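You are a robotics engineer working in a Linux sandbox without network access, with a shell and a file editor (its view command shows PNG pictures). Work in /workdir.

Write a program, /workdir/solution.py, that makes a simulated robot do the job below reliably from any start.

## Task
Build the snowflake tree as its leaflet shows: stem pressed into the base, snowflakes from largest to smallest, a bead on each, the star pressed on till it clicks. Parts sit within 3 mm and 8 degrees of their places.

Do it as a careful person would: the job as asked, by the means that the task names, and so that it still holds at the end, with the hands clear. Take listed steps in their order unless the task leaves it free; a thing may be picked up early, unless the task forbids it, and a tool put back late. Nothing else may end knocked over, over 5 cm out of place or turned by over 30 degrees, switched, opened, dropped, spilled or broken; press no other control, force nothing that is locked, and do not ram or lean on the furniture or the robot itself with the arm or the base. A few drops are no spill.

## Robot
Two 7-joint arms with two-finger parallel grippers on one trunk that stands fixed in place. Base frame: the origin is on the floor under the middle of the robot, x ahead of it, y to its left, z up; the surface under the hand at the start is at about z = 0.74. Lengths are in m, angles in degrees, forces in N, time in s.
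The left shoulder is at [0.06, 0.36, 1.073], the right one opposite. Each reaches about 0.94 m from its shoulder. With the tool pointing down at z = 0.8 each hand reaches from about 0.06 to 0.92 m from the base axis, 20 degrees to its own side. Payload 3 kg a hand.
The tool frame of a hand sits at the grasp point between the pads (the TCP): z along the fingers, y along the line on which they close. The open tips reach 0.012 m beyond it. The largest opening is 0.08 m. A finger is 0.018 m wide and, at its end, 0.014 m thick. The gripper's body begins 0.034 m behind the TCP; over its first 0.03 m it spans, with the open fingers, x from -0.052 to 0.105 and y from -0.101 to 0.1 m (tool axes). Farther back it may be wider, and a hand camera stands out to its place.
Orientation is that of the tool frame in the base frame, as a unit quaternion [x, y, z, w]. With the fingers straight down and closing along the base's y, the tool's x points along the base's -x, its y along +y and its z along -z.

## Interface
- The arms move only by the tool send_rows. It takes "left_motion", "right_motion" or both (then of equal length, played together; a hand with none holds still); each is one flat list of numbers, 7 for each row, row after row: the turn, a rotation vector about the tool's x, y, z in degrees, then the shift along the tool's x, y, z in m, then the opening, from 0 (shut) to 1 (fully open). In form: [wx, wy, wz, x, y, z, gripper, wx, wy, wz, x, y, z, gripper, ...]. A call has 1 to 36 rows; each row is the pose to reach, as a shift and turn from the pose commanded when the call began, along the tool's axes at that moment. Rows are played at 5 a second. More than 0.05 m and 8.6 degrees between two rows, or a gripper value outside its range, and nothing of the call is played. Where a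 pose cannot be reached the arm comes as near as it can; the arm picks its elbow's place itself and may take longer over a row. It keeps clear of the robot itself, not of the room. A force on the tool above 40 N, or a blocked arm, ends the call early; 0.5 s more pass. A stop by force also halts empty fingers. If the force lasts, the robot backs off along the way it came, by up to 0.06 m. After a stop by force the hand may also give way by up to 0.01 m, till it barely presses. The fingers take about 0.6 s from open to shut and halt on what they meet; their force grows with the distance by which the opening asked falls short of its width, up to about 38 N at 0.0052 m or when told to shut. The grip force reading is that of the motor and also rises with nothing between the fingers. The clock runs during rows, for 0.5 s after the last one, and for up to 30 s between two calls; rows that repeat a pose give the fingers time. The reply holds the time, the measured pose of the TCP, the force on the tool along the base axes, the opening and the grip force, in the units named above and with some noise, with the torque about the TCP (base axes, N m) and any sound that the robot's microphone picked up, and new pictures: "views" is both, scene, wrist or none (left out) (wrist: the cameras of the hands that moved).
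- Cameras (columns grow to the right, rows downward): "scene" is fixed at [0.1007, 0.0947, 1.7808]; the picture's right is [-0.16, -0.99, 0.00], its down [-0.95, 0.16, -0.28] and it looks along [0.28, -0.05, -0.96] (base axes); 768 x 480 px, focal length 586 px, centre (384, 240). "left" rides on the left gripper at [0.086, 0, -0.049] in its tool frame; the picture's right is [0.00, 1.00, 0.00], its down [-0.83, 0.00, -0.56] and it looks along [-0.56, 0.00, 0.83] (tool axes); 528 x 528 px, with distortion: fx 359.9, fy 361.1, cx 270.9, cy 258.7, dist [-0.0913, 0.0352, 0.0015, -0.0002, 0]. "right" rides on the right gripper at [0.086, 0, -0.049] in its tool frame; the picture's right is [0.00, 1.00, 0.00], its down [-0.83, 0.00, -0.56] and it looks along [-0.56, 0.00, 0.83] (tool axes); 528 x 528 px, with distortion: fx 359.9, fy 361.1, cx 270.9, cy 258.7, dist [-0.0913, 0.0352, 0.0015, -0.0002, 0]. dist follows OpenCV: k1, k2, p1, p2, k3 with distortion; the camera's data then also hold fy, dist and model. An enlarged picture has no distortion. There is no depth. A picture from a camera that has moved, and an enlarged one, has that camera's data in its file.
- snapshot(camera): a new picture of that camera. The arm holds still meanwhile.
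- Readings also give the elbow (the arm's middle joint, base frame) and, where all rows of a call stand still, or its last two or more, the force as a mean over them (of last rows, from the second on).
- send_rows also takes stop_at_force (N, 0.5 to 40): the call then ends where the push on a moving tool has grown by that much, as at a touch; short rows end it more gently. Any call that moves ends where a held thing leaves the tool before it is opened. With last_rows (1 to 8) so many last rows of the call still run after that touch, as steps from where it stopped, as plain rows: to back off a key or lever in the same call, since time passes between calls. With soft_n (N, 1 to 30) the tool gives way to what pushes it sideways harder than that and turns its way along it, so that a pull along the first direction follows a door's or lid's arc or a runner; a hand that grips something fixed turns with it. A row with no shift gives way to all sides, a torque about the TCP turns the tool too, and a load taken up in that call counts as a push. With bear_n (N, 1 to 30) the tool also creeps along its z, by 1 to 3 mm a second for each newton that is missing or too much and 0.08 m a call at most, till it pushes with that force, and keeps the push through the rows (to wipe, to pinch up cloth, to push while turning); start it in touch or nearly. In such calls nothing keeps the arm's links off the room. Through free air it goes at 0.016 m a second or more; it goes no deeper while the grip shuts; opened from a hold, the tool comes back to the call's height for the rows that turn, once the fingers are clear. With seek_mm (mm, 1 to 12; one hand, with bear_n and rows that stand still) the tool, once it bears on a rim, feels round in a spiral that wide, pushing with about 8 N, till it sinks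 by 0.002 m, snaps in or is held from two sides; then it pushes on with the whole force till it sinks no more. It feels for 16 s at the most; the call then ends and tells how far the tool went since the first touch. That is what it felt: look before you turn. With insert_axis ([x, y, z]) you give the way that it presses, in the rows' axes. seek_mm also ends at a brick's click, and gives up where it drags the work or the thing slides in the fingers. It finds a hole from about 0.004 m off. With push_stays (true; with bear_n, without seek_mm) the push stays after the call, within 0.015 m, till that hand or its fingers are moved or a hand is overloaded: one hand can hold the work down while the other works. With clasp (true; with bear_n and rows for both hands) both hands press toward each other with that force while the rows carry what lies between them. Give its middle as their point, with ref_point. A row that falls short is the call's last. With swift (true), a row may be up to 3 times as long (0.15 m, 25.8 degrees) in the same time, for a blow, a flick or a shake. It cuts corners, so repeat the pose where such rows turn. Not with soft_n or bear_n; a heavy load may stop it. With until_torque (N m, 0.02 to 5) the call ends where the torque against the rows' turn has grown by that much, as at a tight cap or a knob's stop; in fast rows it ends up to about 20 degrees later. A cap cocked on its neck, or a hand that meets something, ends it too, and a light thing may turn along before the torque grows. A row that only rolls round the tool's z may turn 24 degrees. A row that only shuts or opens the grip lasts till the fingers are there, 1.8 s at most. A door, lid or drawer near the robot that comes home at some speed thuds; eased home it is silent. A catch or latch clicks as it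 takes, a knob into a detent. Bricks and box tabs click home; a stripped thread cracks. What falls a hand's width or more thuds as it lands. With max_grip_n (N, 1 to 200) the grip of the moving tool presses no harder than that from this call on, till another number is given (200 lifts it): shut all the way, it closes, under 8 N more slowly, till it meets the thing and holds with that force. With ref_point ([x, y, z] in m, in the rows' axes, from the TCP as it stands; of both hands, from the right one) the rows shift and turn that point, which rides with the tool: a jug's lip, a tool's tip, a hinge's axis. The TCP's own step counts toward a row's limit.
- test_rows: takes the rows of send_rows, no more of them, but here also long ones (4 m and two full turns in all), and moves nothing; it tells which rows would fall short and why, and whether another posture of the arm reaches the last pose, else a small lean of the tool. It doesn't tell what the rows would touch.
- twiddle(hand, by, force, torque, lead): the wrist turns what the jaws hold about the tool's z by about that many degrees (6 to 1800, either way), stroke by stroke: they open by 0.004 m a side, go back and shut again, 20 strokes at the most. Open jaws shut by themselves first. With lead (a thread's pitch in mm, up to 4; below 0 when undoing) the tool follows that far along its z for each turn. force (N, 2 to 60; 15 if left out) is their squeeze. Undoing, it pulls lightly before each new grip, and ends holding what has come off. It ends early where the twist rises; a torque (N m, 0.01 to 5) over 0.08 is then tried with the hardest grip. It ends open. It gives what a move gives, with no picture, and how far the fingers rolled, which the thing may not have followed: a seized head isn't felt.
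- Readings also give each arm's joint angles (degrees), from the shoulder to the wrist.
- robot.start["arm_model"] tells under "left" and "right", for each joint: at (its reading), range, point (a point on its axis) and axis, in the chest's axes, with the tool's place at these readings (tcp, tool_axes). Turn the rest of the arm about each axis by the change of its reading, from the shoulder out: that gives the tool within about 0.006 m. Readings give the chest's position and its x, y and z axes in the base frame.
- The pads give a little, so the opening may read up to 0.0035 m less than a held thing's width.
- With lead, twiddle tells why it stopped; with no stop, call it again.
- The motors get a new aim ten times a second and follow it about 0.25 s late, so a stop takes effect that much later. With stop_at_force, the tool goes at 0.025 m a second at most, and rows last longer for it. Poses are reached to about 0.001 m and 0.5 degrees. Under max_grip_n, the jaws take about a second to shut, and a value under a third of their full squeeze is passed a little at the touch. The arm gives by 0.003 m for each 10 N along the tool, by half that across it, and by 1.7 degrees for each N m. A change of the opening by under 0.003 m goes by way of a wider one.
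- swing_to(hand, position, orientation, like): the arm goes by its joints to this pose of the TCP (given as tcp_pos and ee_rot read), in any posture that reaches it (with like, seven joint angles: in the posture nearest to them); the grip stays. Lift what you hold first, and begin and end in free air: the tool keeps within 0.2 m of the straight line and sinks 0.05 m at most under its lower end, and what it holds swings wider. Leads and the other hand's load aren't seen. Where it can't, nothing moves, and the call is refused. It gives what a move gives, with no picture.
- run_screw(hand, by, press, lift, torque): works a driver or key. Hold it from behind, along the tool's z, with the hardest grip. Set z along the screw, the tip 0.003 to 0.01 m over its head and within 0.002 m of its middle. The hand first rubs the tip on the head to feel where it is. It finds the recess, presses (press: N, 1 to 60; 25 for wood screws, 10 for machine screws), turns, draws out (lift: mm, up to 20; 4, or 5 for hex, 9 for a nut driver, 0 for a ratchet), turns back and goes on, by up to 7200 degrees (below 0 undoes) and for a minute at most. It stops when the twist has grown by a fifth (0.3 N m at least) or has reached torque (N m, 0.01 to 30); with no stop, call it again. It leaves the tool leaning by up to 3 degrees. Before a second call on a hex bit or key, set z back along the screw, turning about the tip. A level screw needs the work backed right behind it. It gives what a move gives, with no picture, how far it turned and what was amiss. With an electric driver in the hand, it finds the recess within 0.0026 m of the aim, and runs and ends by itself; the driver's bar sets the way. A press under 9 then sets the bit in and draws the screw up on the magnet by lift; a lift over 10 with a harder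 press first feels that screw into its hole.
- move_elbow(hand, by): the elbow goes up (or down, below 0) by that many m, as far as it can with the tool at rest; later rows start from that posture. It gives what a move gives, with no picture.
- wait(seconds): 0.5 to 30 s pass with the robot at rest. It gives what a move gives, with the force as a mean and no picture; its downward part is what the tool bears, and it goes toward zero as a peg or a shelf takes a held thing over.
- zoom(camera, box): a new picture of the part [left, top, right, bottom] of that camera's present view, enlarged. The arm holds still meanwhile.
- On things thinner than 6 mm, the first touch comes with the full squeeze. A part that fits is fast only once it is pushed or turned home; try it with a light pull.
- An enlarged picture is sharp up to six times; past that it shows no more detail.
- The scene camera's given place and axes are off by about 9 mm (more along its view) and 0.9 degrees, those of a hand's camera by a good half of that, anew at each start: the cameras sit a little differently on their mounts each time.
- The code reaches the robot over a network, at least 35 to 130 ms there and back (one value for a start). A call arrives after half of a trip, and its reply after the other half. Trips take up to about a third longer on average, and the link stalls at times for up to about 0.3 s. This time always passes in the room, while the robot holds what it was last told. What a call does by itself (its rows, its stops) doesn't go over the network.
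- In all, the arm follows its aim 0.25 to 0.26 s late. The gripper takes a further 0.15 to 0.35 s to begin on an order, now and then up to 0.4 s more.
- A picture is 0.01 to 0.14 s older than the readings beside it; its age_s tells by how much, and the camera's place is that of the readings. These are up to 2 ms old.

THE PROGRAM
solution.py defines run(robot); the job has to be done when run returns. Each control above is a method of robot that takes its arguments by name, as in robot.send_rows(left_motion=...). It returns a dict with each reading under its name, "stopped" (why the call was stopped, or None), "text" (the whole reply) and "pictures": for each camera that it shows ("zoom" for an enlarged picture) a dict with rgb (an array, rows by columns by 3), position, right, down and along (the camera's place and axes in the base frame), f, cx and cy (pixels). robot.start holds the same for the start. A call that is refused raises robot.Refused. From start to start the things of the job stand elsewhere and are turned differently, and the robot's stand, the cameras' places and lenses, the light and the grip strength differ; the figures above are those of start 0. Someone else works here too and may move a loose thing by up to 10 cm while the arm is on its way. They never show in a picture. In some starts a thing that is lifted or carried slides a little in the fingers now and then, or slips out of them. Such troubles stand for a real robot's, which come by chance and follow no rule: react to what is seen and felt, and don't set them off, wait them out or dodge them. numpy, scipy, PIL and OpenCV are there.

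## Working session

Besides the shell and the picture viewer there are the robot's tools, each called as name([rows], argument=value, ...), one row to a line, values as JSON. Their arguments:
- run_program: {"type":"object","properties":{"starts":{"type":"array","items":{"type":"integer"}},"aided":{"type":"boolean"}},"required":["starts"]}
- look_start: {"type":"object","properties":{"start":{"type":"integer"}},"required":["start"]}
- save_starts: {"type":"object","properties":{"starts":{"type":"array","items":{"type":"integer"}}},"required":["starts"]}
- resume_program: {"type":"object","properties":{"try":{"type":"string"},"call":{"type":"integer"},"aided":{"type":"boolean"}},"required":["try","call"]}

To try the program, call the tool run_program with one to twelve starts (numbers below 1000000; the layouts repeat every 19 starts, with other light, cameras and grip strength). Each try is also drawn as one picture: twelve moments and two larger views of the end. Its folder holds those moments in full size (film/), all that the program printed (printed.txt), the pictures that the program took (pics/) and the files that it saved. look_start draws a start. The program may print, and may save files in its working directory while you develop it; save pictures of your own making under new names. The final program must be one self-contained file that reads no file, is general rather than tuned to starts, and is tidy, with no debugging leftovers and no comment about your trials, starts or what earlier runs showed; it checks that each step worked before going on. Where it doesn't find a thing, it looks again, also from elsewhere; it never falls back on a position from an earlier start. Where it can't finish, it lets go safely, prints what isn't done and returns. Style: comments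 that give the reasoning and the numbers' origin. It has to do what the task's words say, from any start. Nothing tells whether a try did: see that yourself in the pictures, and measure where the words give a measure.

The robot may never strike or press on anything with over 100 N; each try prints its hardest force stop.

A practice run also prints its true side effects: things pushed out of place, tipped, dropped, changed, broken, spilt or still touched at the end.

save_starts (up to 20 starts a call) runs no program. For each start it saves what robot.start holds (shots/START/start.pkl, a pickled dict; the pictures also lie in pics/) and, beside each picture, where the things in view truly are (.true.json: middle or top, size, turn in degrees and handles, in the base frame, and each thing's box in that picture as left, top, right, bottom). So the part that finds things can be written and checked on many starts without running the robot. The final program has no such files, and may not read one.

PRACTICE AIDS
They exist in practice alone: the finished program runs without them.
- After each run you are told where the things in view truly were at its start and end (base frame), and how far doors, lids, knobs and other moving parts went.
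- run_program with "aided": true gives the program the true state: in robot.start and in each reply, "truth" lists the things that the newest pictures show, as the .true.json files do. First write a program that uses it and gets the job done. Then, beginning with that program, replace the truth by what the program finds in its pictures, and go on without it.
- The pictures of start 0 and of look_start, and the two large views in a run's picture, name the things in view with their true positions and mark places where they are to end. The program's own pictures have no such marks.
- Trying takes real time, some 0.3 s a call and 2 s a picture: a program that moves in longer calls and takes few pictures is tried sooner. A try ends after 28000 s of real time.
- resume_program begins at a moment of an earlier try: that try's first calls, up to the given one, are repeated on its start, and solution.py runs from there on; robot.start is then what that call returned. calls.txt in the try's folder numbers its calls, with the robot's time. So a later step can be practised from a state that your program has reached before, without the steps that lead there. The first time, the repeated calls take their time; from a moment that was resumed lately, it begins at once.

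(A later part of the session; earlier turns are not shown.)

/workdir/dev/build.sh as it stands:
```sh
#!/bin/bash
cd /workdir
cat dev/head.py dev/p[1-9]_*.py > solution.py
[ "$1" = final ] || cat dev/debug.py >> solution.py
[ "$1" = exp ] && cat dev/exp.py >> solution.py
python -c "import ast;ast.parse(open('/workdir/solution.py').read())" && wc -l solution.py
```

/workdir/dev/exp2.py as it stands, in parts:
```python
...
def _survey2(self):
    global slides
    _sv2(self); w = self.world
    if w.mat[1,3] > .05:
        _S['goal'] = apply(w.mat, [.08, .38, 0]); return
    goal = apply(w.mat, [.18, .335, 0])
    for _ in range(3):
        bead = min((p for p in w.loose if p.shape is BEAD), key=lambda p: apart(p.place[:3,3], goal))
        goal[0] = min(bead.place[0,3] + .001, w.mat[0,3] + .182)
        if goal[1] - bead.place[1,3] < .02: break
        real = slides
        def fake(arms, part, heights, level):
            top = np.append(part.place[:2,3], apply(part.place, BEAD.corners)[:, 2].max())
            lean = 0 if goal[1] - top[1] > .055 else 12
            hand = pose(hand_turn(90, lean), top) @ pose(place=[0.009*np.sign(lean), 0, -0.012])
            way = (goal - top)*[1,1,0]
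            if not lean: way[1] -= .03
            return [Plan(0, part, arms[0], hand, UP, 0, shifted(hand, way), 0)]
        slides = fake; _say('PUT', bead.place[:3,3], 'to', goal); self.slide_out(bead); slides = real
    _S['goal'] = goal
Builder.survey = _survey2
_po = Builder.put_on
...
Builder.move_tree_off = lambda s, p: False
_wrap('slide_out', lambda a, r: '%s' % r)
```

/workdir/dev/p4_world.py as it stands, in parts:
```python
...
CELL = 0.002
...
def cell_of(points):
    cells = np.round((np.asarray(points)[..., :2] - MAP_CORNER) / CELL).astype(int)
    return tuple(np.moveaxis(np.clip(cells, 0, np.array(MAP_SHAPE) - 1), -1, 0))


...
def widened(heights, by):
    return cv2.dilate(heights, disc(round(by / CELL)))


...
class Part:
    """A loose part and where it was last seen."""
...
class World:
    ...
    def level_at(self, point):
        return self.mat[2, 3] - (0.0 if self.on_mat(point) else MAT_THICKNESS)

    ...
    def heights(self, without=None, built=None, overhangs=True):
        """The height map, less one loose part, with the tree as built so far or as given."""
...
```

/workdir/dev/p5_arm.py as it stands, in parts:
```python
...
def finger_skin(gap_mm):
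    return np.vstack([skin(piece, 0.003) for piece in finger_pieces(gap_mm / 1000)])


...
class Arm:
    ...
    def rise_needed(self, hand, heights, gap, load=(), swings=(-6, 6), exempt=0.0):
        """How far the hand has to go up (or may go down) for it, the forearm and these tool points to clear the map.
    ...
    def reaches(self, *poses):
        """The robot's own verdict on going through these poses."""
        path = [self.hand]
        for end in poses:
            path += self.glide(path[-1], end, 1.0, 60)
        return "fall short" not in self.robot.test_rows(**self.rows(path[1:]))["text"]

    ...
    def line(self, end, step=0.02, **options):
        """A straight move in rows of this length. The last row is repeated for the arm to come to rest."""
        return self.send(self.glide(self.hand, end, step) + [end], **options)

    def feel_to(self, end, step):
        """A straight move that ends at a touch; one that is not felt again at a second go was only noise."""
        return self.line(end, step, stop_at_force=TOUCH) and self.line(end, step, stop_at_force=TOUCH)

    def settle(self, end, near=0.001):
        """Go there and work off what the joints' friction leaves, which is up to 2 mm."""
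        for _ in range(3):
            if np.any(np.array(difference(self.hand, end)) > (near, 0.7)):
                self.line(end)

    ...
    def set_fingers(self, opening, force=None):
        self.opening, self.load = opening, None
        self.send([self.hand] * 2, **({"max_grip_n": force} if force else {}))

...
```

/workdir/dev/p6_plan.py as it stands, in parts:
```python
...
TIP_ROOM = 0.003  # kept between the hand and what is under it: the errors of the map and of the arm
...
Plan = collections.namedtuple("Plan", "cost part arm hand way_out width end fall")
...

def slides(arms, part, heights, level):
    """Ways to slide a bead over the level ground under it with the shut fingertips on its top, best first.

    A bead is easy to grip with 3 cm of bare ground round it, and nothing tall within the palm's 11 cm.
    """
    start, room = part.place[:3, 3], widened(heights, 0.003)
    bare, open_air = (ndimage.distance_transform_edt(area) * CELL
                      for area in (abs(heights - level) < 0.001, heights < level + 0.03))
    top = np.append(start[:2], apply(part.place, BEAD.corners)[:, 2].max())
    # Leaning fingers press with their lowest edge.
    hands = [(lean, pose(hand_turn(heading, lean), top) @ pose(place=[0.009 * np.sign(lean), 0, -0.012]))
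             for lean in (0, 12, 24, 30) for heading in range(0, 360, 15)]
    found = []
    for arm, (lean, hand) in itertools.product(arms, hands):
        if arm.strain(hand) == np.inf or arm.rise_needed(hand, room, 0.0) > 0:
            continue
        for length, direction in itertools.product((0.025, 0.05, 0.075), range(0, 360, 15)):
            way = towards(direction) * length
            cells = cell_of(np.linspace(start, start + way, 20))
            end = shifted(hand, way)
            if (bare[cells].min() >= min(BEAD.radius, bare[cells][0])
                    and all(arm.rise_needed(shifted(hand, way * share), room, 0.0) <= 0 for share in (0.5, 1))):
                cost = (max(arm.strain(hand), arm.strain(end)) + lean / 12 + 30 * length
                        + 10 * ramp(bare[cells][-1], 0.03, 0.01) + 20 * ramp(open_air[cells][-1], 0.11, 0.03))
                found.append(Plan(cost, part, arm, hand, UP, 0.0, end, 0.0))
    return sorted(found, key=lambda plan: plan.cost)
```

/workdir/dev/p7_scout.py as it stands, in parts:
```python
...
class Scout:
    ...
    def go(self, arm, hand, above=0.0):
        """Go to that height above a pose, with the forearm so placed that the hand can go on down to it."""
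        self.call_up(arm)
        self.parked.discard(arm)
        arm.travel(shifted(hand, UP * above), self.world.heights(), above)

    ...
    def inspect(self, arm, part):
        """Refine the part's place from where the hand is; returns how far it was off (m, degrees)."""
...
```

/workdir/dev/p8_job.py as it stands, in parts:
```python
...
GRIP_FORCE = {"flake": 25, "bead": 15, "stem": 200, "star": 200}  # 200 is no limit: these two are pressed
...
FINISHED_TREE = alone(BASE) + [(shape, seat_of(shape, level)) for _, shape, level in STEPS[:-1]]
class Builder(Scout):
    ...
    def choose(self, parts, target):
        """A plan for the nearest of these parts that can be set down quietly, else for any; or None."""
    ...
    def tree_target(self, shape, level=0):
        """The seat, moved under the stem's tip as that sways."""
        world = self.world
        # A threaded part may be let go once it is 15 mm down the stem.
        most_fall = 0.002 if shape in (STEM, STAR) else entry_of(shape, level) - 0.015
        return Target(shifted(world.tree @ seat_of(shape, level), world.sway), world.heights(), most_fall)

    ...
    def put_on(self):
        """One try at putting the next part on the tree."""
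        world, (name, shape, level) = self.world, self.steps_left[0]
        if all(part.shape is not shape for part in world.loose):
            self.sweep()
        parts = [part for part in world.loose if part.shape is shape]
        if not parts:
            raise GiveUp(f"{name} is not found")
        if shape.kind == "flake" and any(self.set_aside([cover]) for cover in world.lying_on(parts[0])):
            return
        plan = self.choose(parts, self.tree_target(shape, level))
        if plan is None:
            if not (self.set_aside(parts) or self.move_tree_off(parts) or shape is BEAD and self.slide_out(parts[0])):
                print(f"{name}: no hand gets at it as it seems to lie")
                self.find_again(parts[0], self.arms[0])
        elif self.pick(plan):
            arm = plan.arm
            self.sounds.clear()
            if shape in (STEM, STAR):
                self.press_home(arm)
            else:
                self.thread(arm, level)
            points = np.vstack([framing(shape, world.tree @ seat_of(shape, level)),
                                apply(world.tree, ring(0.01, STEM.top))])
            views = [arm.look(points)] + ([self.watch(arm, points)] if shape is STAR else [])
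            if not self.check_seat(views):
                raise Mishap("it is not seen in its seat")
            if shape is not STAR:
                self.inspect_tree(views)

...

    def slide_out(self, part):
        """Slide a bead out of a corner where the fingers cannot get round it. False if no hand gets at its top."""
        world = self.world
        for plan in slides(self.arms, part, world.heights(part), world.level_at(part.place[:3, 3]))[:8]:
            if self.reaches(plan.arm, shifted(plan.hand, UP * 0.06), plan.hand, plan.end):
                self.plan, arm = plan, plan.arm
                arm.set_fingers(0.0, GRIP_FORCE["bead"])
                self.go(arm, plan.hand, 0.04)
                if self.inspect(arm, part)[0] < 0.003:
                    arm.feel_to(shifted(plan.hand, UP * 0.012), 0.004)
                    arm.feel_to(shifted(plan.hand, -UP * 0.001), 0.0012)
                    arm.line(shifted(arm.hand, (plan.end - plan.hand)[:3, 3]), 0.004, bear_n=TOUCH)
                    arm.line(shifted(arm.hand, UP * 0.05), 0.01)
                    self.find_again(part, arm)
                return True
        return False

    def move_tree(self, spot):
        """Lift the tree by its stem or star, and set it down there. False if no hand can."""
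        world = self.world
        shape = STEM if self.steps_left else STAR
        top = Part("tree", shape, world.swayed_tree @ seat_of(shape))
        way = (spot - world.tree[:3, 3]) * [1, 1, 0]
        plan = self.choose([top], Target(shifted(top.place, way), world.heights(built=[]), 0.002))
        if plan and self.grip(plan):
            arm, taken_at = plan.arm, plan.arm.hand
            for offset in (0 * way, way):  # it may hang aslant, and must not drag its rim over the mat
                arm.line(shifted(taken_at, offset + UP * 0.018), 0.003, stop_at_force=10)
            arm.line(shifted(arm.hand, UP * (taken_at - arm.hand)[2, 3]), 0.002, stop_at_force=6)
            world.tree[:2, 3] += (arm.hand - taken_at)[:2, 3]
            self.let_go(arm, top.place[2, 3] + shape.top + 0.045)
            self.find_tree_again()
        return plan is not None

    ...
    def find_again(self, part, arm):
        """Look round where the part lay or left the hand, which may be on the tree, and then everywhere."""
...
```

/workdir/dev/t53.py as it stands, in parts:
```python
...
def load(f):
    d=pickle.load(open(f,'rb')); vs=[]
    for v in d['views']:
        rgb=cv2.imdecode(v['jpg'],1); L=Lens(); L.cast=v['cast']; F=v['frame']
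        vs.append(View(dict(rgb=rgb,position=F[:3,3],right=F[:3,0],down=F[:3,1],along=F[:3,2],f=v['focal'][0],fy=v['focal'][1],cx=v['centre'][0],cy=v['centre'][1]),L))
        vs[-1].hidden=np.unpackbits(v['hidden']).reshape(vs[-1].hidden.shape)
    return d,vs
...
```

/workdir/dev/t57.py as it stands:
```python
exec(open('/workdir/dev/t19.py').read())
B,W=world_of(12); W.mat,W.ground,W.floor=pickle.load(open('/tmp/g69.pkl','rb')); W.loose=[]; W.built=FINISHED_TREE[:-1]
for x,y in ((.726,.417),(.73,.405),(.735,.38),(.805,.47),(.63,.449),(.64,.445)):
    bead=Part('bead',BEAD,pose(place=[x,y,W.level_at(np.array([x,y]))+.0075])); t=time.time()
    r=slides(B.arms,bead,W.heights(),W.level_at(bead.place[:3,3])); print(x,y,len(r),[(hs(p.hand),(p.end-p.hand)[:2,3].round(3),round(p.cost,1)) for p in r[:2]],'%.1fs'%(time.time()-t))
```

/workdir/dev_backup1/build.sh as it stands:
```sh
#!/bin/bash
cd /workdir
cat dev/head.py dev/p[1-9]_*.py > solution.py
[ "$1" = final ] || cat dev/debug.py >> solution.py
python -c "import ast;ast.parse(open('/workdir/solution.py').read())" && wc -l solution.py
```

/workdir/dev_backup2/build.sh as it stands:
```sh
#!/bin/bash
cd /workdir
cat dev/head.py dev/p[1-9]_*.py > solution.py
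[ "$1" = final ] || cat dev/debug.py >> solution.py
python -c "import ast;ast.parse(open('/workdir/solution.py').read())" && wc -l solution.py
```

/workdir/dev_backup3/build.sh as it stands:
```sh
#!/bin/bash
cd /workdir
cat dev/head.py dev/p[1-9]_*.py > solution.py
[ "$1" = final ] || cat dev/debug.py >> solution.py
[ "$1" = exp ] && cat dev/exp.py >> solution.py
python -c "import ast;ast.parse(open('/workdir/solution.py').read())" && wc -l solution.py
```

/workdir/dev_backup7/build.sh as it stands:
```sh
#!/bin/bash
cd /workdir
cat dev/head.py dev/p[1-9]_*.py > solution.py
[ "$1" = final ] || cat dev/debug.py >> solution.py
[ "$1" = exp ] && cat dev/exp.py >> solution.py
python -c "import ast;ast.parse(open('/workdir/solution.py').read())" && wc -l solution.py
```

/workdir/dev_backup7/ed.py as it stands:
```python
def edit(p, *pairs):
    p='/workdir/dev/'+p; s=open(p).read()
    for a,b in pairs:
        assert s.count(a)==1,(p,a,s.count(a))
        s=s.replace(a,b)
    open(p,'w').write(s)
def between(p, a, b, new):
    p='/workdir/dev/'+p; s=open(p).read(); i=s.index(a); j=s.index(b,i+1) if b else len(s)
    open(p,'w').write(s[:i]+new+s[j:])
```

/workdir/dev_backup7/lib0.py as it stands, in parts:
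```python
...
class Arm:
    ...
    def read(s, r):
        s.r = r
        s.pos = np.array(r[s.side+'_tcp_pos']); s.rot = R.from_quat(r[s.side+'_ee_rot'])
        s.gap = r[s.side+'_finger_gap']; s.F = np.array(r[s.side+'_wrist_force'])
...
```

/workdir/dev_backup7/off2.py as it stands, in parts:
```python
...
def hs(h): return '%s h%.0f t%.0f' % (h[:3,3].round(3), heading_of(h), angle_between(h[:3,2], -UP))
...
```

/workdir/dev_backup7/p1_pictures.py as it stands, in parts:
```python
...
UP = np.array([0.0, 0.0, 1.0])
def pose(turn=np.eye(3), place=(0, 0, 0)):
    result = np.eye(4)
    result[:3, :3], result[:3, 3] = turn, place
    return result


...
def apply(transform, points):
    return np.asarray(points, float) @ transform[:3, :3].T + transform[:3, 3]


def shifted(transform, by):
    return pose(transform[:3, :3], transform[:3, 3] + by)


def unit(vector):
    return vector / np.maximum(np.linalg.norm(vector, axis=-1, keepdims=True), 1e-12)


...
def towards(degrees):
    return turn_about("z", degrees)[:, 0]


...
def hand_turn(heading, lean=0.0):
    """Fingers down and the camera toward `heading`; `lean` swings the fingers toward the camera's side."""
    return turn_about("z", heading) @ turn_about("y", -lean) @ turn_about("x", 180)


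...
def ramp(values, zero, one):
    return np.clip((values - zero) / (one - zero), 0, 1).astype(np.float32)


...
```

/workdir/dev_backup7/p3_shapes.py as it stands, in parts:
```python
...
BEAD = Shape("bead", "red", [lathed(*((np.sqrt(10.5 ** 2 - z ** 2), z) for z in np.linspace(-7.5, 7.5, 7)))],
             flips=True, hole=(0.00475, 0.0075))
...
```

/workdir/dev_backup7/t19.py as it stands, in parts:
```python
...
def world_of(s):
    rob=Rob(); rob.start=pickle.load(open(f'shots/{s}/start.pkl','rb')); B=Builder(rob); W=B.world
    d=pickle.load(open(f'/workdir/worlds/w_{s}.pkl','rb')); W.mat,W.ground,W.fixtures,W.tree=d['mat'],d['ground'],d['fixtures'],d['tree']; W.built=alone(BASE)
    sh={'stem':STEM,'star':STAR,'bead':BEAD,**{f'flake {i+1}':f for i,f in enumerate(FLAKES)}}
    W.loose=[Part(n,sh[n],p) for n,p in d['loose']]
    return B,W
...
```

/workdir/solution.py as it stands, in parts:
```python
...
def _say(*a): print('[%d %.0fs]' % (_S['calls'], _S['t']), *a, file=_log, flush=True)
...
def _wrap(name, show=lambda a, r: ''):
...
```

```bash
cd /workdir; for s in 2 6 21 69; do echo "=== $s"; sed -n '/PUT\|pick/,$p' runs/032_start$s/log.txt | grep -v "travel\|inspect_load\|inspect_tree\|tree True" | cut -c1-190 | head -70; done
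```

```text
=== 2
[64 88s] PUT [0.7776 0.2446 0.747 ] to [0.7786 0.3053 0.7515]
[64 88s] slide_out ['stem']
[69 128s]   fit003 inspect bead q 0.89 d [ 0.6 -0.7  0.9] 3.2 deg tilt 0.8 ERR [ 0.2 -0.1  0.8] yaw -0.0 truetilt 0
[69 128s]   fit004 inspect bead q 0.89 d [ 0.1 -0.6  0.2] 0.7 deg tilt 0.6 ERR [ 0.3 -0.7  0.1] yaw -0.0 truetilt 0
[71 134s]     send_rows left {'stop_at_force': 3} [0.7772, 0.2436, 0.7673] [-0.4, 0.2, 0.2] 0.0003 stopped in row 12 (left hand): the force on the tool changed by as much as was asked; the c
[72 135s]     send_rows left {'stop_at_force': 3} [0.7776, 0.2438, 0.7673] [0.4, -0.2, -0.2] 0.0003 stopped in row 3 (left hand): the force on the tool changed by as much as was asked; the c
[74 140s] look_round ['stem']
[89 159s]   fit005 miss_knocked flake q 0.76 d [ 0.6 -1.   0.6] 0.6 deg tilt 0.6 ERR [ 0.6 -0.8  0. ] yaw 0.3 truetilt 0
[89 159s]   found bead [0.779  0.2476 0.747 ] tilt 0 ERR [-0.  -0.4 -0. ] yaw -0.0 truetilt 0
[89 159s] sweep ['stem']
[89 159s]   slide_out True cpu 1.9
[89 159s] PUT [0.779  0.2476 0.747 ] to [0.78   0.3053 0.7515]
[89 159s] slide_out ['stem']
[94 166s]   fit006 inspect bead q 0.89 d [ 0.1 -0.7 -0.1] 3.4 deg tilt 2.1 ERR [ 0.1 -1.1 -0.1] yaw 0.0 truetilt 0
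[94 166s]   fit007 inspect bead q 0.89 d [-0.   0.2  0.1] 1.8 deg tilt 1.1 ERR [ 0.  -0.8  0. ] yaw 0.0 truetilt 0
[96 172s]     send_rows left {'stop_at_force': 3} [0.7796, 0.2476, 0.7672] [0.7, 0.5, 0.6] 0.0003 stopped in row 12 (left hand): the force on the tool changed by as much as was asked; the co
[99 177s] look_round ['stem']
[113 196s]   fit008 miss_knocked flake q 0.75 d [ 0.5 -0.9  0.6] 0.6 deg tilt 0.6 ERR [ 0.5 -0.7  0.1] yaw 0.3 truetilt 0
[113 196s]   found bead [0.7799 0.2589 0.747 ] tilt 0 ERR [-0.1 -0.1 -0. ] yaw -0.0 truetilt 0
[113 196s] sweep ['stem']
[113 196s]   slide_out True cpu 1.8
[113 196s] PUT [0.7799 0.2589 0.747 ] to [0.7809 0.3053 0.7515]
[113 196s] slide_out ['stem']
[118 202s]   fit009 inspect bead q 0.98 d [ 0.3 -1.5 -0.6] 4.0 deg tilt 3.2 ERR [ 0.2 -1.6 -0.7] yaw 0.0 truetilt 0
[118 202s]   fit010 inspect bead q 0.97 d [-0.1  0.5 -0. ] 3.4 deg tilt 2.0 ERR [ 0.2 -1.1 -0.1] yaw -0.0 truetilt 0
[120 208s]     send_rows left {'stop_at_force': 3} [0.7788, 0.2662, 0.7688] [-0.4, -0.5, 0.9] 0.0003 stopped in row 13 (left hand): the force on the tool changed by as much as was asked; the
[121 209s]     send_rows left {'stop_at_force': 3} [0.7797, 0.2651, 0.7689] [0.1, 1.1, 0.2] 0.0003 stopped in row 3 (left hand): the force on the tool changed by as much as was asked; the co
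[123 214s] look_round ['stem']
[137 232s]   fit011 miss_knocked flake q 0.78 d [ 0.7 -0.9  0.5] 0.7 deg tilt 0.6 ERR [ 0.6 -0.7 -0. ] yaw 0.3 truetilt 0
[137 232s]   found bead [0.7812 0.2532 0.747 ] tilt 0 ERR [ 0.2 -0.8 -0. ] yaw 0.0 truetilt 0
[137 232s] sweep ['stem']
[137 232s]   slide_out True cpu 1.7
[140 241s]   choose stem right [ 0.601 -0.18   0.919] head -143 tilt 0 cost 1.4 fall 0.000 cpu 1.2
[140 241s] pick ['stem']
[142 244s]     move_elbow
[145 249s]   fit012 inspect stem q 0.80 d [-0.6 -0.5 -0. ] 1.1 deg tilt 0.2 ERR [ 0.1 -0.3 -0.1] yaw -0.0 truetilt 0
[149 256s]   fit013 is_still_there stem q 0.75 d [-0.  -0.5 -0.1] 0.8 deg tilt 0.7 ERR [-0.5 -1.2 -0.2] yaw 0.0 truetilt 0
[151 259s] press_home ['stem']
[157 265s]   bring [ 0.64  -0.03   0.927] head -142 tilt 0 fall 0.000 cpu 0.4
[158 268s]     send_rows right {'stop_at_force': 4} [0.6421, -0.0297, 0.9344] [-0.3, 0.7, -0.8] 0.0063 stopped in row 12 (right hand): the force on the tool changed by as much as was asked; 
[161 277s]     send_rows right {'stop_at_force': 16} [0.6427, -0.0282, 0.9254] [-0.3, -0.4, 0.9] 0.0062 stopped in row 8 (right hand): the force on the tool changed by as much as was asked; 
[166 283s]   fit017 check_seat stem q 0.96 d [ 0.8 -0.4  0.7] 0.1 deg tilt 0.0 ERR [ 0.2 -0.6 -0.3] yaw 0.0 truetilt 0
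[166 283s]   check_seat True cpu 0.1
[167 284s]     move_elbow
[169 289s]   choose flake 1 left [0.666 0.218 0.771] head 60 tilt 0 cost 7.7 fall 0.066 cpu 0.3
[169 289s] pick ['flake 1']
[171 292s]     move_elbow
[174 297s]   fit019 inspect flake q 0.95 d [ 0.2 -0.4  0.2] 0.2 deg tilt 0.2 ERR [ 0.1 -0.2 -0.3] yaw 0.2 truetilt 0
[178 304s]   fit020 is_still_there flake q 0.97 d [-0.1 -0.1  0.6] 0.3 deg tilt 0.3 ERR [ 0.1 -0.3  0. ] yaw 0.2 truetilt 0
[180 308s] thread ['flake 1']
[189 318s]   bring [ 0.622 -0.062  0.805] head 60 tilt 0 fall 0.066 cpu 0.7
[195 328s]   fit026 check_seat flake q 0.89 d [0.1 0.5 1. ] 0.7 deg tilt 0.4 ERR [-0.5  0.2  0.5] yaw 0.0 truetilt 0
[195 328s]   check_seat True cpu 0.1
[196 328s]   choose bead left [0.78  0.249 0.758] head 15 tilt 40 cost 27.0 fall 0.030 cpu 6.7
[196 328s] pick ['bead 1']
[200 345s]   fit028 inspect bead q 1.00 d [-0.2  0.   0.6] 2.9 deg tilt 2.9 ERR [ 0.1 -0.7  0.6] yaw -0.0 truetilt 0
[200 345s]   fit029 inspect bead q 1.00 d [-0.  -0.   0.1] 1.8 deg tilt 1.8 ERR [ 0.  -0.8  0.1] yaw -0.0 truetilt 0
[205 352s]   fit030 is_still_there bead q 0.86 d [-0.1  0.2  0. ] 1.5 deg tilt 1.5 ERR [-0.1 -0.6 -0. ] yaw 0.0 truetilt 0
[207 356s] thread ['bead 1']
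[208 357s]     move_elbow
[215 366s]   bring [ 0.638 -0.031  0.82 ] head 13 tilt 42 fall 0.029 cpu 0.6
[222 379s]   fit035 check_seat bead q 0.82 d [0.2 0.7 1.5] 1.2 deg tilt 1.2 ERR [ 0.6 -0.6  0.4] yaw 0.0 truetilt 1
[222 379s]   check_seat True cpu 0.1
[224 387s] end cpu 52
=== 6
[65 92s] PUT [0.8285 0.2217 0.7476] to [0.8295 0.3051 0.7511]
[65 92s] slide_out ['stem']
[70 136s]   fit003 inspect bead q 0.74 d [ 0.5 -2.7 -3.3] 6.4 deg tilt 10.8 ERR [-0.  -3.  -2.7] yaw -0.0 truetilt 0
[70 136s]   fit004 inspect bead q 0.77 d [-0.2  2.  -0.1] 4.7 deg tilt 1.0 ERR [-0.2 -1.  -0.5] yaw 0.0 truetilt 0
[74 148s] look_round ['stem']
[88 167s]   fit005 miss_knocked bead q 0.91 d [0.2 0.1 0.1] 7.4 deg tilt 30.5 ERR [-0.5 -1.2  0.1] yaw -0.0 truetilt 150
[88 167s]   fit006 miss_knocked flake q 0.70 d [-0.  -0.4  0.4] 0.7 deg tilt 0.7 ERR [ 0.  -0.4 -0.6] yaw 0.0 truetilt 0
[88 167s]   found bead [0.9103 0.1917 0.7466] tilt 0 ERR [ 0.3 -1.3 -0.4] yaw -0.0 truetilt 0
[88 167s] sweep ['stem']
[88 167s]   slide_out True cpu 2.8
[88 167s] PUT [0.9103 0.1917 0.7466] to [0.8319 0.3051 0.7511]
[88 167s] slide_out ['stem']
[89 167s]     test_rows left {} None None None None left hand would fall short: row 2, 3, 4 (row 2: the arm is stretched; short by 0.073 m and 28.0 degrees; another posture of the arm reache
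[89 167s]   slide_out False cpu 0.0
[89 167s] PUT [0.9103 0.1917 0.7466] to [0.8319 0.3051 0.7511]
[89 167s] slide_out ['stem']
[90 167s]     test_rows left {} None None None None left hand would fall short: row 2, 3, 4 (row 2: the arm is stretched; short by 0.073 m and 28.0 degrees; another posture of the arm reache
[90 167s]   slide_out False cpu 0.0
[93 176s]   choose stem right [ 0.65  -0.18   0.919] head -99 tilt 0 cost 1.4 fall 0.000 cpu 1.2
[93 176s] pick ['stem']
[95 178s]     move_elbow
[98 184s]   fit007 inspect stem q 0.78 d [ 0.2  0.5 -0. ] 0.5 deg tilt 0.5 ERR [ 0.2 -0.2 -0.5] yaw -0.0 truetilt 0
[102 190s]   fit008 is_still_there stem q 0.80 d [ 0.2  0.3 -0.1] 0.7 deg tilt 0.7 ERR [ 0.3 -0.1 -0.6] yaw -0.0 truetilt 0
[104 194s] press_home ['stem']
[111 201s]   bring [ 0.69  -0.028  0.927] head -95 tilt 0 fall 0.000 cpu 0.4
[112 205s]     send_rows right {'stop_at_force': 4} [0.6907, -0.0283, 0.9349] [0.5, -0.4, -1.6] 0.0064 stopped in row 14 (right hand): the force on the tool changed by as much as was asked; 
[115 213s]     send_rows right {'stop_at_force': 16} [0.6906, -0.028, 0.9259] [0.6, -0.6, 0.6] 0.0064 stopped in row 8 (right hand): the force on the tool changed by as much as was asked; th
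[120 219s]   fit012 check_seat stem q 0.95 d [ 0.3 -0.8 -1.3] 0.9 deg tilt 0.8 ERR [ 0.6  0.3 -2.8] yaw 0.0 truetilt 0
[120 219s]   check_seat True cpu 0.1
[122 224s]   choose flake 1 left [0.716 0.217 0.771] head 60 tilt 0 cost 8.0 fall 0.066 cpu 0.3
[122 224s] pick ['flake 1']
[126 232s]   fit014 inspect flake q 0.95 d [-0.3 -0.8  0.2] 0.4 deg tilt 0.4 ERR [-0.3 -0.9 -0.7] yaw 0.1 truetilt 0
[132 241s]   fit015 is_still_there flake q 0.98 d [-0.1 -0.   0.2] 0.3 deg tilt 0.3 ERR [-0.3 -0.9 -0.7] yaw -0.0 truetilt 0
[134 245s] thread ['flake 1']
[147 258s]   bring [ 0.671 -0.063  0.804] head 60 tilt 1 fall 0.059 cpu 0.8
[154 270s]   fit022 check_seat flake q 0.84 d [-0.4 -0.3  1.1] 2.3 deg tilt 0.5 ERR [-0.1 -0.5  0.2] yaw 0.3 truetilt 0
[154 270s]   check_seat True cpu 0.1
[154 270s]   choose NONE cpu 2.8
[154 270s] set_aside ['bead 1']
[154 270s]   choose NONE cpu 2.9
[154 270s] slide_out ['bead 1']
[154 270s]   slide_out False cpu 0.1
[154 270s] look_round ['bead 1']
[169 298s]   fit024 miss_knocked bead q 0.86 d [0.1 0.1 0.3] 6.0 deg tilt 30.9 ERR [-0.7 -1.1  0.4] yaw -0.0 truetilt 150
[169 298s]   found bead [0.91   0.1918 0.7466] tilt 0 ERR [ 0.  -1.2 -0.4] yaw 0.0 truetilt 0
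[169 298s] sweep ['bead 1']
[169 298s]   choose NONE cpu 2.2
[169 298s] set_aside ['bead 1']
[169 298s]   choose NONE cpu 3.0
[169 298s] slide_out ['bead 1']
[169 298s]   slide_out False cpu 0.1
[169 298s] look_round ['bead 1']
[170 298s]     test_rows left {} None None None None left hand would fall short: row 1, 2, 3, 4 (row 1: the arm is stretched; short by 0.004 m and 15.0 degrees; another posture of the arm re
[171 298s]     test_rows left {} None None None None left hand would fall short: row 2, 3 (row 2: the arm is stretched; short by 0.026 m and 35.0 degrees; another posture of the arm reaches 
[178 313s]   fit025 miss_knocked bead q 0.77 d [-0.2  0.4  0.4] 5.2 deg tilt 31.9 ERR [-1.  -0.9  0.5] yaw -0.0 truetilt 150
[178 313s]   found bead [0.9098 0.192  0.7466] tilt 0 ERR [-0.2 -1.  -0.4] yaw -0.0 truetilt 0
[178 313s] sweep ['bead 1']
[178 313s]   choose NONE cpu 2.9
[178 313s] set_aside ['bead 1']
[178 313s]   choose NONE cpu 2.7
[178 313s] slide_out ['bead 1']
[178 313s]   slide_out False cpu 0.1
[178 313s] look_round ['bead 1']
[179 313s]     test_rows left {} None None None None left hand would fall short: row 1, 2, 3, 4 (row 1: the arm is stretched; short by 0.004 m and 16.0 degrees; another posture of the arm re
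[180 313s]     test_rows left {} None None None None left hand would fall short: row 2, 3 (row 2: the arm is stretched; short by 0.031 m and 41.0 degrees; another posture of the arm reaches 
[187 328s]   fit026 miss_knocked bead q 0.78 d [-0.1  0.3  0.1] 4.9 deg tilt 31.4 ERR [-0.8 -0.9  0.2] yaw 0.0 truetilt 150
[187 328s]   found bead [0.9099 0.1919 0.7466] tilt 0 ERR [-0.1 -1.1 -0.4] yaw 0.0 truetilt 0
[187 328s] sweep ['bead 1']
[187 328s]   choose NONE cpu 1.7
[187 328s] set_aside ['bead 1']
=== 21
[65 90s] PUT [0.7783 0.2441 0.7471] to [0.7793 0.3052 0.7516]
[65 90s] slide_out ['stem']
[70 130s]   fit003 inspect bead q 0.97 d [ 0.1 -0.   0.6] 2.7 deg tilt 1.7 ERR [0.4 0.1 0.7] yaw 0.0 truetilt 0
[70 130s]   fit004 inspect bead q 0.96 d [ 0.  -0.3  0.1] 2.0 deg tilt 1.1 ERR [ 0.4 -0.2  0.2] yaw -0.0 truetilt 0
[72 136s]     send_rows left {'stop_at_force': 3} [0.7786, 0.2438, 0.7672] [-0.8, -0.5, 0.2] 0.0 stopped in row 13 (left hand): the force on the tool changed by as much as was asked; the com
[73 138s]     send_rows left {'stop_at_force': 3} [0.7787, 0.2438, 0.7672] [-0.1, -0.2, 0.3] 0.0 stopped in row 3 (left hand): the force on the tool changed by as much as was asked; the comm
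[75 142s] look_round ['stem']
[90 162s]   fit005 miss_knocked flake q 0.80 d [-0.4  0.   0.5] 0.5 deg tilt 0.5 ERR [0.3 0.2 0.1] yaw 0.0 truetilt 0
[90 162s]   found bead [0.779  0.2598 0.7503] tilt 53 ERR [-0.  -0.2  0.3] yaw -0.0 truetilt 54
[90 162s] sweep ['stem']
[90 162s]   slide_out True cpu 2.1
[90 162s] PUT [0.779  0.2598 0.7503] to [0.78   0.3052 0.7516]
[90 162s] slide_out ['stem']
[95 169s]   fit006 inspect bead q 0.87 d [ 0.3 -0.2 -0.1] 2.6 deg tilt 54.4 ERR [ 0.3 -0.4  0.1] yaw -0.0 truetilt 54
[95 169s]   fit007 inspect bead q 0.87 d [-0.  0.  0.] 0.2 deg tilt 54.3 ERR [ 0.3 -0.5  0. ] yaw 0.0 truetilt 54
[97 175s]     send_rows left {'stop_at_force': 3} [0.7798, 0.266, 0.7746] [0.3, 0.5, 1.0] 0.0 stopped in row 12 (left hand): the force on the tool changed by as much as was asked; the comman
[100 181s] look_round ['stem']
[115 201s]   fit008 miss_knocked flake q 0.80 d [-0.2 -0.2  0.6] 0.5 deg tilt 0.5 ERR [0.5 0.  0.2] yaw 0.0 truetilt 0
[115 201s]   found bead [0.7783 0.2647 0.751 ] tilt 81 ERR [ 0.3 -0.3  1. ] yaw -0.0 truetilt 83
[115 201s] sweep ['stem']
[115 201s]   slide_out True cpu 2.8
[115 201s] PUT [0.7783 0.2647 0.751 ] to [0.7793 0.3052 0.7516]
[115 201s] slide_out ['stem']
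[120 209s]   fit009 inspect bead q 0.95 d [ 0.1  0.5 -0.3] 2.1 deg tilt 82.0 ERR [0.3 0.2 0.7] yaw -0.0 truetilt 83
[120 209s]   fit010 inspect bead q 0.93 d [-0.   0.1  0.1] 0.1 deg tilt 82.0 ERR [ 0.4 -0.1  0. ] yaw 0.0 truetilt 83
[124 219s] look_round ['stem']
[139 239s]   fit011 miss_knocked flake q 0.79 d [-0.2 -0.2  0.5] 0.3 deg tilt 0.3 ERR [ 0.5 -0.   0.1] yaw 0.0 truetilt 0
[139 239s]   found bead [0.7756 0.2642 0.7512] tilt 80 ERR [0.6 0.2 1.2] yaw 0.0 truetilt 82
[139 239s] sweep ['stem']
[139 239s]   slide_out True cpu 2.8
[142 248s]   choose stem right [ 0.601 -0.18   0.92 ] head 153 tilt 0 cost 1.4 fall 0.000 cpu 1.1
[142 248s] pick ['stem']
[144 251s]     move_elbow
[148 259s]   fit012 inspect stem q 0.79 d [-0.4  0.5 -0. ] 1.1 deg tilt 0.3 ERR [-0.2  0.7  0.1] yaw 0.0 truetilt 0
[151 265s]   fit013 is_still_there stem q 0.85 d [ 0.1 -0.1 -0. ] 0.6 deg tilt 0.6 ERR [1.  0.2 0.1] yaw 0.0 truetilt 0
[153 268s] press_home ['stem']
[154 269s]     move_elbow
[161 276s]   bring [ 0.641 -0.03   0.927] head 154 tilt 1 fall 0.000 cpu 0.5
[162 280s]     send_rows right {'stop_at_force': 4} [0.6411, -0.0316, 0.9342] [0.0, -0.3, -2.2] 0.0065 stopped in row 14 (right hand): the force on the tool changed by as much as was asked; 
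[165 288s]     send_rows right {'stop_at_force': 16} [0.642, -0.0295, 0.9253] [-0.1, -1.0, 0.0] 0.0065 stopped in row 7 (right hand): the force on the tool changed by as much as was asked; t
[170 294s]   fit017 check_seat stem q 0.94 d [ 0.9  1.8 -0.6] 0.6 deg tilt 0.5 ERR [ 0.1  0.4 -1.5] yaw 0.0 truetilt 0
[170 294s]   check_seat True cpu 0.1
[171 296s]     move_elbow
[174 302s]   choose flake 1 left [0.704 0.218 0.772] head 120 tilt 0 cost 7.9 fall 0.066 cpu 0.3
[174 302s] pick ['flake 1']
[176 304s]     move_elbow
[179 310s]   fit019 inspect flake q 0.96 d [-0.1  0.1  0.2] 0.1 deg tilt 0.1 ERR [ 0.6  0.3 -0.2] yaw 0.0 truetilt 0
[182 316s]   fit020 is_still_there flake q 0.99 d [-0.3 -0.1  0.5] 0.2 deg tilt 0.2 ERR [0.3 0.2 0.1] yaw 0.1 truetilt 0
[184 319s] thread ['flake 1']
[191 328s]   bring [ 0.659 -0.062  0.805] head 119 tilt 0 fall 0.066 cpu 0.6
[197 339s]   fit025 check_seat flake q 0.95 d [ 0.9 -0.4  1.2] 1.0 deg tilt 0.5 ERR [0.  0.1 0.8] yaw 0.4 truetilt 1
[197 339s]   check_seat True cpu 0.1
[197 339s]   choose NONE cpu 6.7
[197 339s] set_aside ['bead 1']
[197 339s]   choose NONE cpu 7.1
[197 339s] slide_out ['bead 1']
[202 367s]   fit027 inspect bead q 0.92 d [-0.2  0.5 -0.5] 2.1 deg tilt 81.3 ERR [0.4 0.7 0.7] yaw 0.0 truetilt 82
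[202 367s]   fit028 inspect bead q 0.91 d [-0.   0.1  0.1] 0.1 deg tilt 81.3 ERR [0.8 0.4 0.1] yaw -0.0 truetilt 82
[206 376s] look_round ['bead 1']
[220 394s]   found bead [0.7851 0.2582 0.7508] tilt 54 ERR [0.1 0.2 0.8] yaw 0.0 truetilt 54
[220 394s] sweep ['bead 1']
[220 394s]   slide_out True cpu 5.8
[221 394s]   choose bead left [0.788 0.256 0.759] head 30 tilt 30 cost 43.3 fall 0.124 cpu 6.6
[221 394s] pick ['bead 1']
[225 408s]   fit029 inspect bead q 0.85 d [0.1 0.4 0.4] 0.8 deg tilt 53.8 ERR [0.2 0.6 1.2] yaw -0.0 truetilt 54
[225 408s]   fit030 inspect bead q 0.86 d [0.  0.  0.1] 0.2 deg tilt 53.7 ERR [-0.1  0.4  0.1] yaw -0.0 truetilt 54
[229 415s]   fit031 is_still_there bead q 0.84 d [-0.1  0.3 -0. ] 2.0 deg tilt 53.0 ERR [-0.3  0.7  0.1] yaw 0.0 truetilt 54
[231 419s] thread ['bead 1']
[235 425s]   tree False [ 0.6401 -0.0297] sway [ 0.7 -0.1]
[236 427s] find_tree_again ['bead 1']
=== 69
[67 127s] pick ['stem']
[69 130s]     move_elbow
[72 136s]   fit003 inspect stem q 0.83 d [-0.1 -0.1 -0. ] 1.0 deg tilt 0.1 ERR [ 0.5 -0.2 -0.2] yaw -0.0 truetilt 0
[75 142s]   fit004 is_still_there stem q 0.86 d [ 0.1  0.2 -0.1] 0.1 deg tilt 0.1 ERR [ 0.6 -0.1 -0.3] yaw -0.0 truetilt 0
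[77 145s] press_home ['stem']
[78 146s]     move_elbow
[85 153s]   bring [0.592 0.07  0.927] head -177 tilt 0 fall 0.000 cpu 0.4
[86 156s]     send_rows right {'stop_at_force': 4} [0.592, 0.0695, 0.9357] [-0.1, 0.0, -1.2] 0.0066 stopped in row 13 (right hand): the force on the tool changed by as much as was asked; the
[88 163s]     send_rows right {'stop_at_force': 16} [0.5931, 0.0698, 0.9275] [0.3, 0.3, 9.8] 0.0066 None heard: snap
[93 170s]   fit008 check_seat stem q 0.99 d [-0.   0.3 -0.7] 1.4 deg tilt 0.5 ERR [ 0.1 -0.  -0.8] yaw -0.0 truetilt 0
[93 170s]   check_seat True cpu 0.1
[94 172s]     move_elbow
[97 178s]   choose flake 1 left [0.654 0.317 0.771] head 120 tilt 0 cost 7.9 fall 0.066 cpu 0.3
[97 178s] pick ['flake 1']
[99 180s]     move_elbow
[102 186s]   fit010 inspect flake q 0.97 d [-0.5 -0.8  0.1] 0.2 deg tilt 0.2 ERR [ 0.  -1.3 -0.5] yaw 0.1 truetilt 0
[106 192s]   fit011 is_still_there flake q 0.97 d [ 0.   0.3 -0. ] 0.2 deg tilt 0.2 ERR [ 0.  -1.  -0.7] yaw 0.1 truetilt 0
[108 196s] thread ['flake 1']
[116 206s]   bring [0.61  0.036 0.806] head 124 tilt 4 fall 0.057 cpu 0.5
[123 218s]   fit016 check_seat flake q 0.92 d [-0.4  0.2  0.3] 0.2 deg tilt 0.2 ERR [ 0.  -1.2 -0.3] yaw 0.0 truetilt 0
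[123 218s]   check_seat True cpu 0.1
[124 218s]   choose bead left [0.63  0.446 0.758] head 75 tilt 40 cost 17.1 fall 0.030 cpu 8.1
[124 218s] pick ['bead 1']
[128 236s]   fit018 inspect bead q 0.79 d [-0.7 -0.6 -1.8] 1.9 deg tilt 1.5 ERR [-0.  -1.2 -1.9] yaw 0.0 truetilt 0
[128 236s]   fit019 inspect bead q 0.89 d [ 0.1  0.4 -0. ] 1.0 deg tilt 1.0 ERR [ 0.1 -0.9 -0.2] yaw -0.0 truetilt 0
[132 244s]   fit020 is_still_there bead q 0.73 d [ 0.2 -0.2  0. ] 0.7 deg tilt 0.7 ERR [ 0.3 -1.1 -0.1] yaw -0.0 truetilt 0
[134 248s] thread ['bead 1']
[135 249s]     move_elbow
[142 258s]   bring [0.589 0.068 0.819] head 70 tilt 42 fall 0.030 cpu 0.6
[149 272s]   fit025 check_seat bead q 0.81 d [ 0.4 -0.9  1.1] 0.9 deg tilt 0.8 ERR [ 0.8 -1.2 -0.1] yaw -0.0 truetilt 0
[149 272s]   check_seat True cpu 0.1
[151 278s] end cpu 47
```

```bash
cd /workdir; cat > /tmp/e.py <<'E'
exec(open('dev/ed.py').read())
between('p6_plan.py','def slides(',None,'''def pushes(arms, part, heights, level):
    """Ways to push a bead over the level ground under it with the side of the shut fingers, best first.

    A bead is easy to grip with 3 cm of bare ground round it, and nothing tall within the palm's 11 cm.
    """
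    start, room = part.place[:3, 3], widened(heights, 0.002)
    bare, open_air = (ndimage.distance_transform_edt(area) * CELL
                      for area in (abs(heights - level) < 0.001, heights < level + 0.03))
    # The camera trails or leads, and the hand leans over the bead to keep off what stands behind that.
    holds = (180, 0), (180, 12), (180, 24), (180, 30), (0, 0), (0, -12)
    found = []
    for length, direction in itertools.product((0.03, 0.05, 0.075), range(0, 360, 15)):
        way = towards(direction) * length
        cells = cell_of(np.linspace(start, start + way, 20))
        if bare[cells].min() < min(BEAD.radius, bare[cells][0]):
            continue
        cost = 30 * length + 5 * ramp(bare[cells][-1], 0.03, 0.01) + 20 * ramp(open_air[cells][-1], 0.11, 0.03)
        for arm, (turn, lean), aside in itertools.product(arms, holds, (0, 4, -4, 8, -8)):
            behind = (0.009 + BEAD.radius + TIP_ROOM) * (1 if turn else -1)
            hand = pose(hand_turn(direction + turn, lean), start) @ pose(place=[behind, aside / 1000, 0])
            spare = apply(hand, finger_skin(0))[:, 2].min() - level - TIP_ROOM
            hand = hand @ pose(place=-UP * spare / hand[2, 2])
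            path = [shifted(hand, way * share) for share in (0, 0.5, 1)]
            strain = max(map(arm.strain, path))
            if strain < np.inf and all(arm.rise_needed(step, room, 0.0) < 0 for step in path):
                found.append(Plan(cost + strain + abs(lean) / 12 + abs(aside) / 4, part, arm, hand, UP, 0, path[-1], 0))
    return sorted(found, key=lambda plan: plan.cost)


''')
between('p8_job.py','    def slide_out(','    def move_tree(','''    def push_out(self, part):
        """Push a bead out of a corner where the fingers cannot get round it. False if they cannot get behind it."""
        world = self.world
        for plan in pushes(self.arms, part, world.heights(part), world.level_at(part.place[:3, 3]))[:8]:
            if self.reaches(plan.arm, shifted(plan.hand, UP * 0.06), plan.hand, plan.end):
                self.plan, arm = plan, plan.arm
                arm.set_fingers(0.0, GRIP_FORCE["bead"])
                self.go(arm, plan.hand, 0.05)
                if self.inspect(arm, part)[0] < 0.003:
                    arm.settle(shifted(plan.hand, UP * 0.02))
                    if not arm.feel_to(plan.hand, 0.0012):
                        arm.feel_to(plan.end, 0.002)
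                    arm.line(shifted(arm.hand, UP * 0.05 - 0.004 * unit((plan.end - plan.hand)[:3, 3])), 0.01)
                    self.find_again(part, arm)
                return True
        return False

''')
edit('p8_job.py',('shape is BEAD and self.slide_out(parts[0])','shape is BEAD and self.push_out(parts[0])'))
E
python /tmp/e.py; sed -i 's/slides(/pushes(/' dev/t57.py; dev/build.sh; python dev/t57.py; awk 'length>120' dev/p*.py
```

```text
2284 solution.py
0.726 0.417 0 [] 2.2s
0.73 0.405 18 [('[0.733 0.427 0.757] h105 t24', array([ 0.019, -0.072]), np.float32(7.5)), ('[0.733 0.426 0.757] h105 t30', array([ 0.019, -0.072]), np.float32(8.0))] 2.8s
0.735 0.38 45 [('[0.738 0.402 0.757] h105 t24', array([ 0.019, -0.072]), np.float32(6.7)), ('[0.734 0.4   0.757] h105 t30', array([ 0.013, -0.048]), np.float32(6.8))] 3.5s
0.805 0.47 0 [] 2.8s
0.63 0.449 0 [] 1.7s
0.64 0.445 0 [] 1.3s
```

```bash
cd /workdir; cat > dev/t60.py <<'E'
exec(open('/workdir/dev/t19.py').read())
B,W=world_of(12); W.mat,W.ground,W.floor=pickle.load(open('/tmp/g69.pkl','rb')); W.loose=[]; W.built=FINISHED_TREE[:3]; B.reaches=lambda *a:True
tg=B.tree_target(BEAD,1)
for x in map(float,sys.argv[1:]):
  for y in (.35,.37,.39,.405,.415,.425,.435):
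    bead=Part('bead',BEAD,pose(place=[x,y,W.level_at(np.array([x,y]))+.0075])); W.loose=[bead]
    p=B.choose([bead],tg)
    r=[] if p else pushes(B.arms,bead,W.heights(bead),W.level_at(bead.place[:3,3]))
    print(x,y,'grip %s c%.0f'%(hs(p.hand),p.cost) if p else 'push %s %s'%(hs(r[0].hand),(r[0].end-r[0].hand)[:2,3].round(3)) if r else 'NONE',flush=True)
E
(python dev/t60.py .7265 .738 > /tmp/a.txt &  python dev/t60.py .731 .75 > /tmp/b.txt; wait); cat /tmp/a.txt /tmp/b.txt
```

```text
0.7265 0.35 push [0.734 0.37  0.757] h90 t24 [ 0.   -0.05]
0.7265 0.37 push [0.734 0.39  0.757] h90 t24 [ 0.    -0.075]
0.7265 0.39 push [0.734 0.41  0.757] h90 t24 [ 0.   -0.03]
0.7265 0.405 push [0.734 0.425 0.757] h90 t24 [ 0.   -0.05]
0.7265 0.415 push [0.734 0.435 0.757] h90 t24 [ 0.   -0.05]
0.7265 0.425 NONE
0.7265 0.435 NONE
0.738 0.35 grip [0.74  0.351 0.756] h30 t17 c12
0.738 0.37 grip [0.743 0.367 0.756] h150 t17 c24
0.738 0.39 push [0.737 0.41  0.757] h105 t24 [ 0.019 -0.072]
0.738 0.405 push [0.733 0.424 0.757] h105 t24 [ 0.019 -0.072]
0.738 0.415 push [0.738 0.435 0.757] h90 t24 [ 0.    -0.075]
0.738 0.425 NONE
0.738 0.435 NONE
0.731 0.35 grip [0.734 0.347 0.757] h15 t24 c24
0.731 0.37 push [0.734 0.391 0.757] h105 t30 [ 0.013 -0.048]
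0.731 0.39 push [0.734 0.411 0.757] h105 t30 [ 0.019 -0.072]
0.731 0.405 push [0.734 0.427 0.757] h105 t24 [ 0.019 -0.072]
0.731 0.415 push [0.735 0.435 0.757] h90 t24 [ 0.   -0.05]
0.731 0.425 NONE
0.731 0.435 NONE
0.75 0.35 grip [0.753 0.348 0.756] h150 t8 c7
0.75 0.37 grip [0.75  0.37  0.754] h-105 t0 c9
0.75 0.39 grip [0.75  0.39  0.754] h-105 t0 c10
0.75 0.405 grip [0.75  0.403 0.757] h75 t40 c14
0.75 0.415 grip [0.75  0.413 0.757] h75 t40 c14
0.75 0.425 grip [0.75  0.423 0.757] h75 t40 c18
0.75 0.435 grip [0.75  0.434 0.757] h90 t24 c20
```

```bash
cd /workdir; python - <<'E'
s=open('dev/exp2.py').read()
a=s.index("        real = slides"); b=s.index("    _S['goal'] = goal\n")
s=s[:a]+'''        real = pushes
        def fake(arms, part, heights, level):
            x = max(part.place[0,3], w.mat[0,3] + .165 + .0175); out = []
            for head, lean in ((270, 0), (270, -10), (90, 24)):
                hand = pose(hand_turn(head, lean), [x, part.place[1,3] - .024, level])
                hand = shifted(hand, UP*(level + .003 - apply(hand, finger_skin(0))[:,2].min()))
                out.append(Plan(0, part, arms[0], hand, UP, 0, shifted(hand, [0, goal[1] - part.place[1,3] + .004, 0]), 0))
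            return out
        pushes = fake; _say('PUT', bead.place[:3,3], 'to', goal); self.push_out(bead); pushes = real
'''+s[b:]
s=s.replace('global slides','global pushes').replace("_wrap('slide_out'","_wrap('push_out'").replace("[.18, .335, 0]","[.18, .325, 0]")
open('dev/exp2.py','w').write(s)
E
dev/build.sh; cat dev/exp2.py >> solution.py
```

```text
2284 solution.py
```

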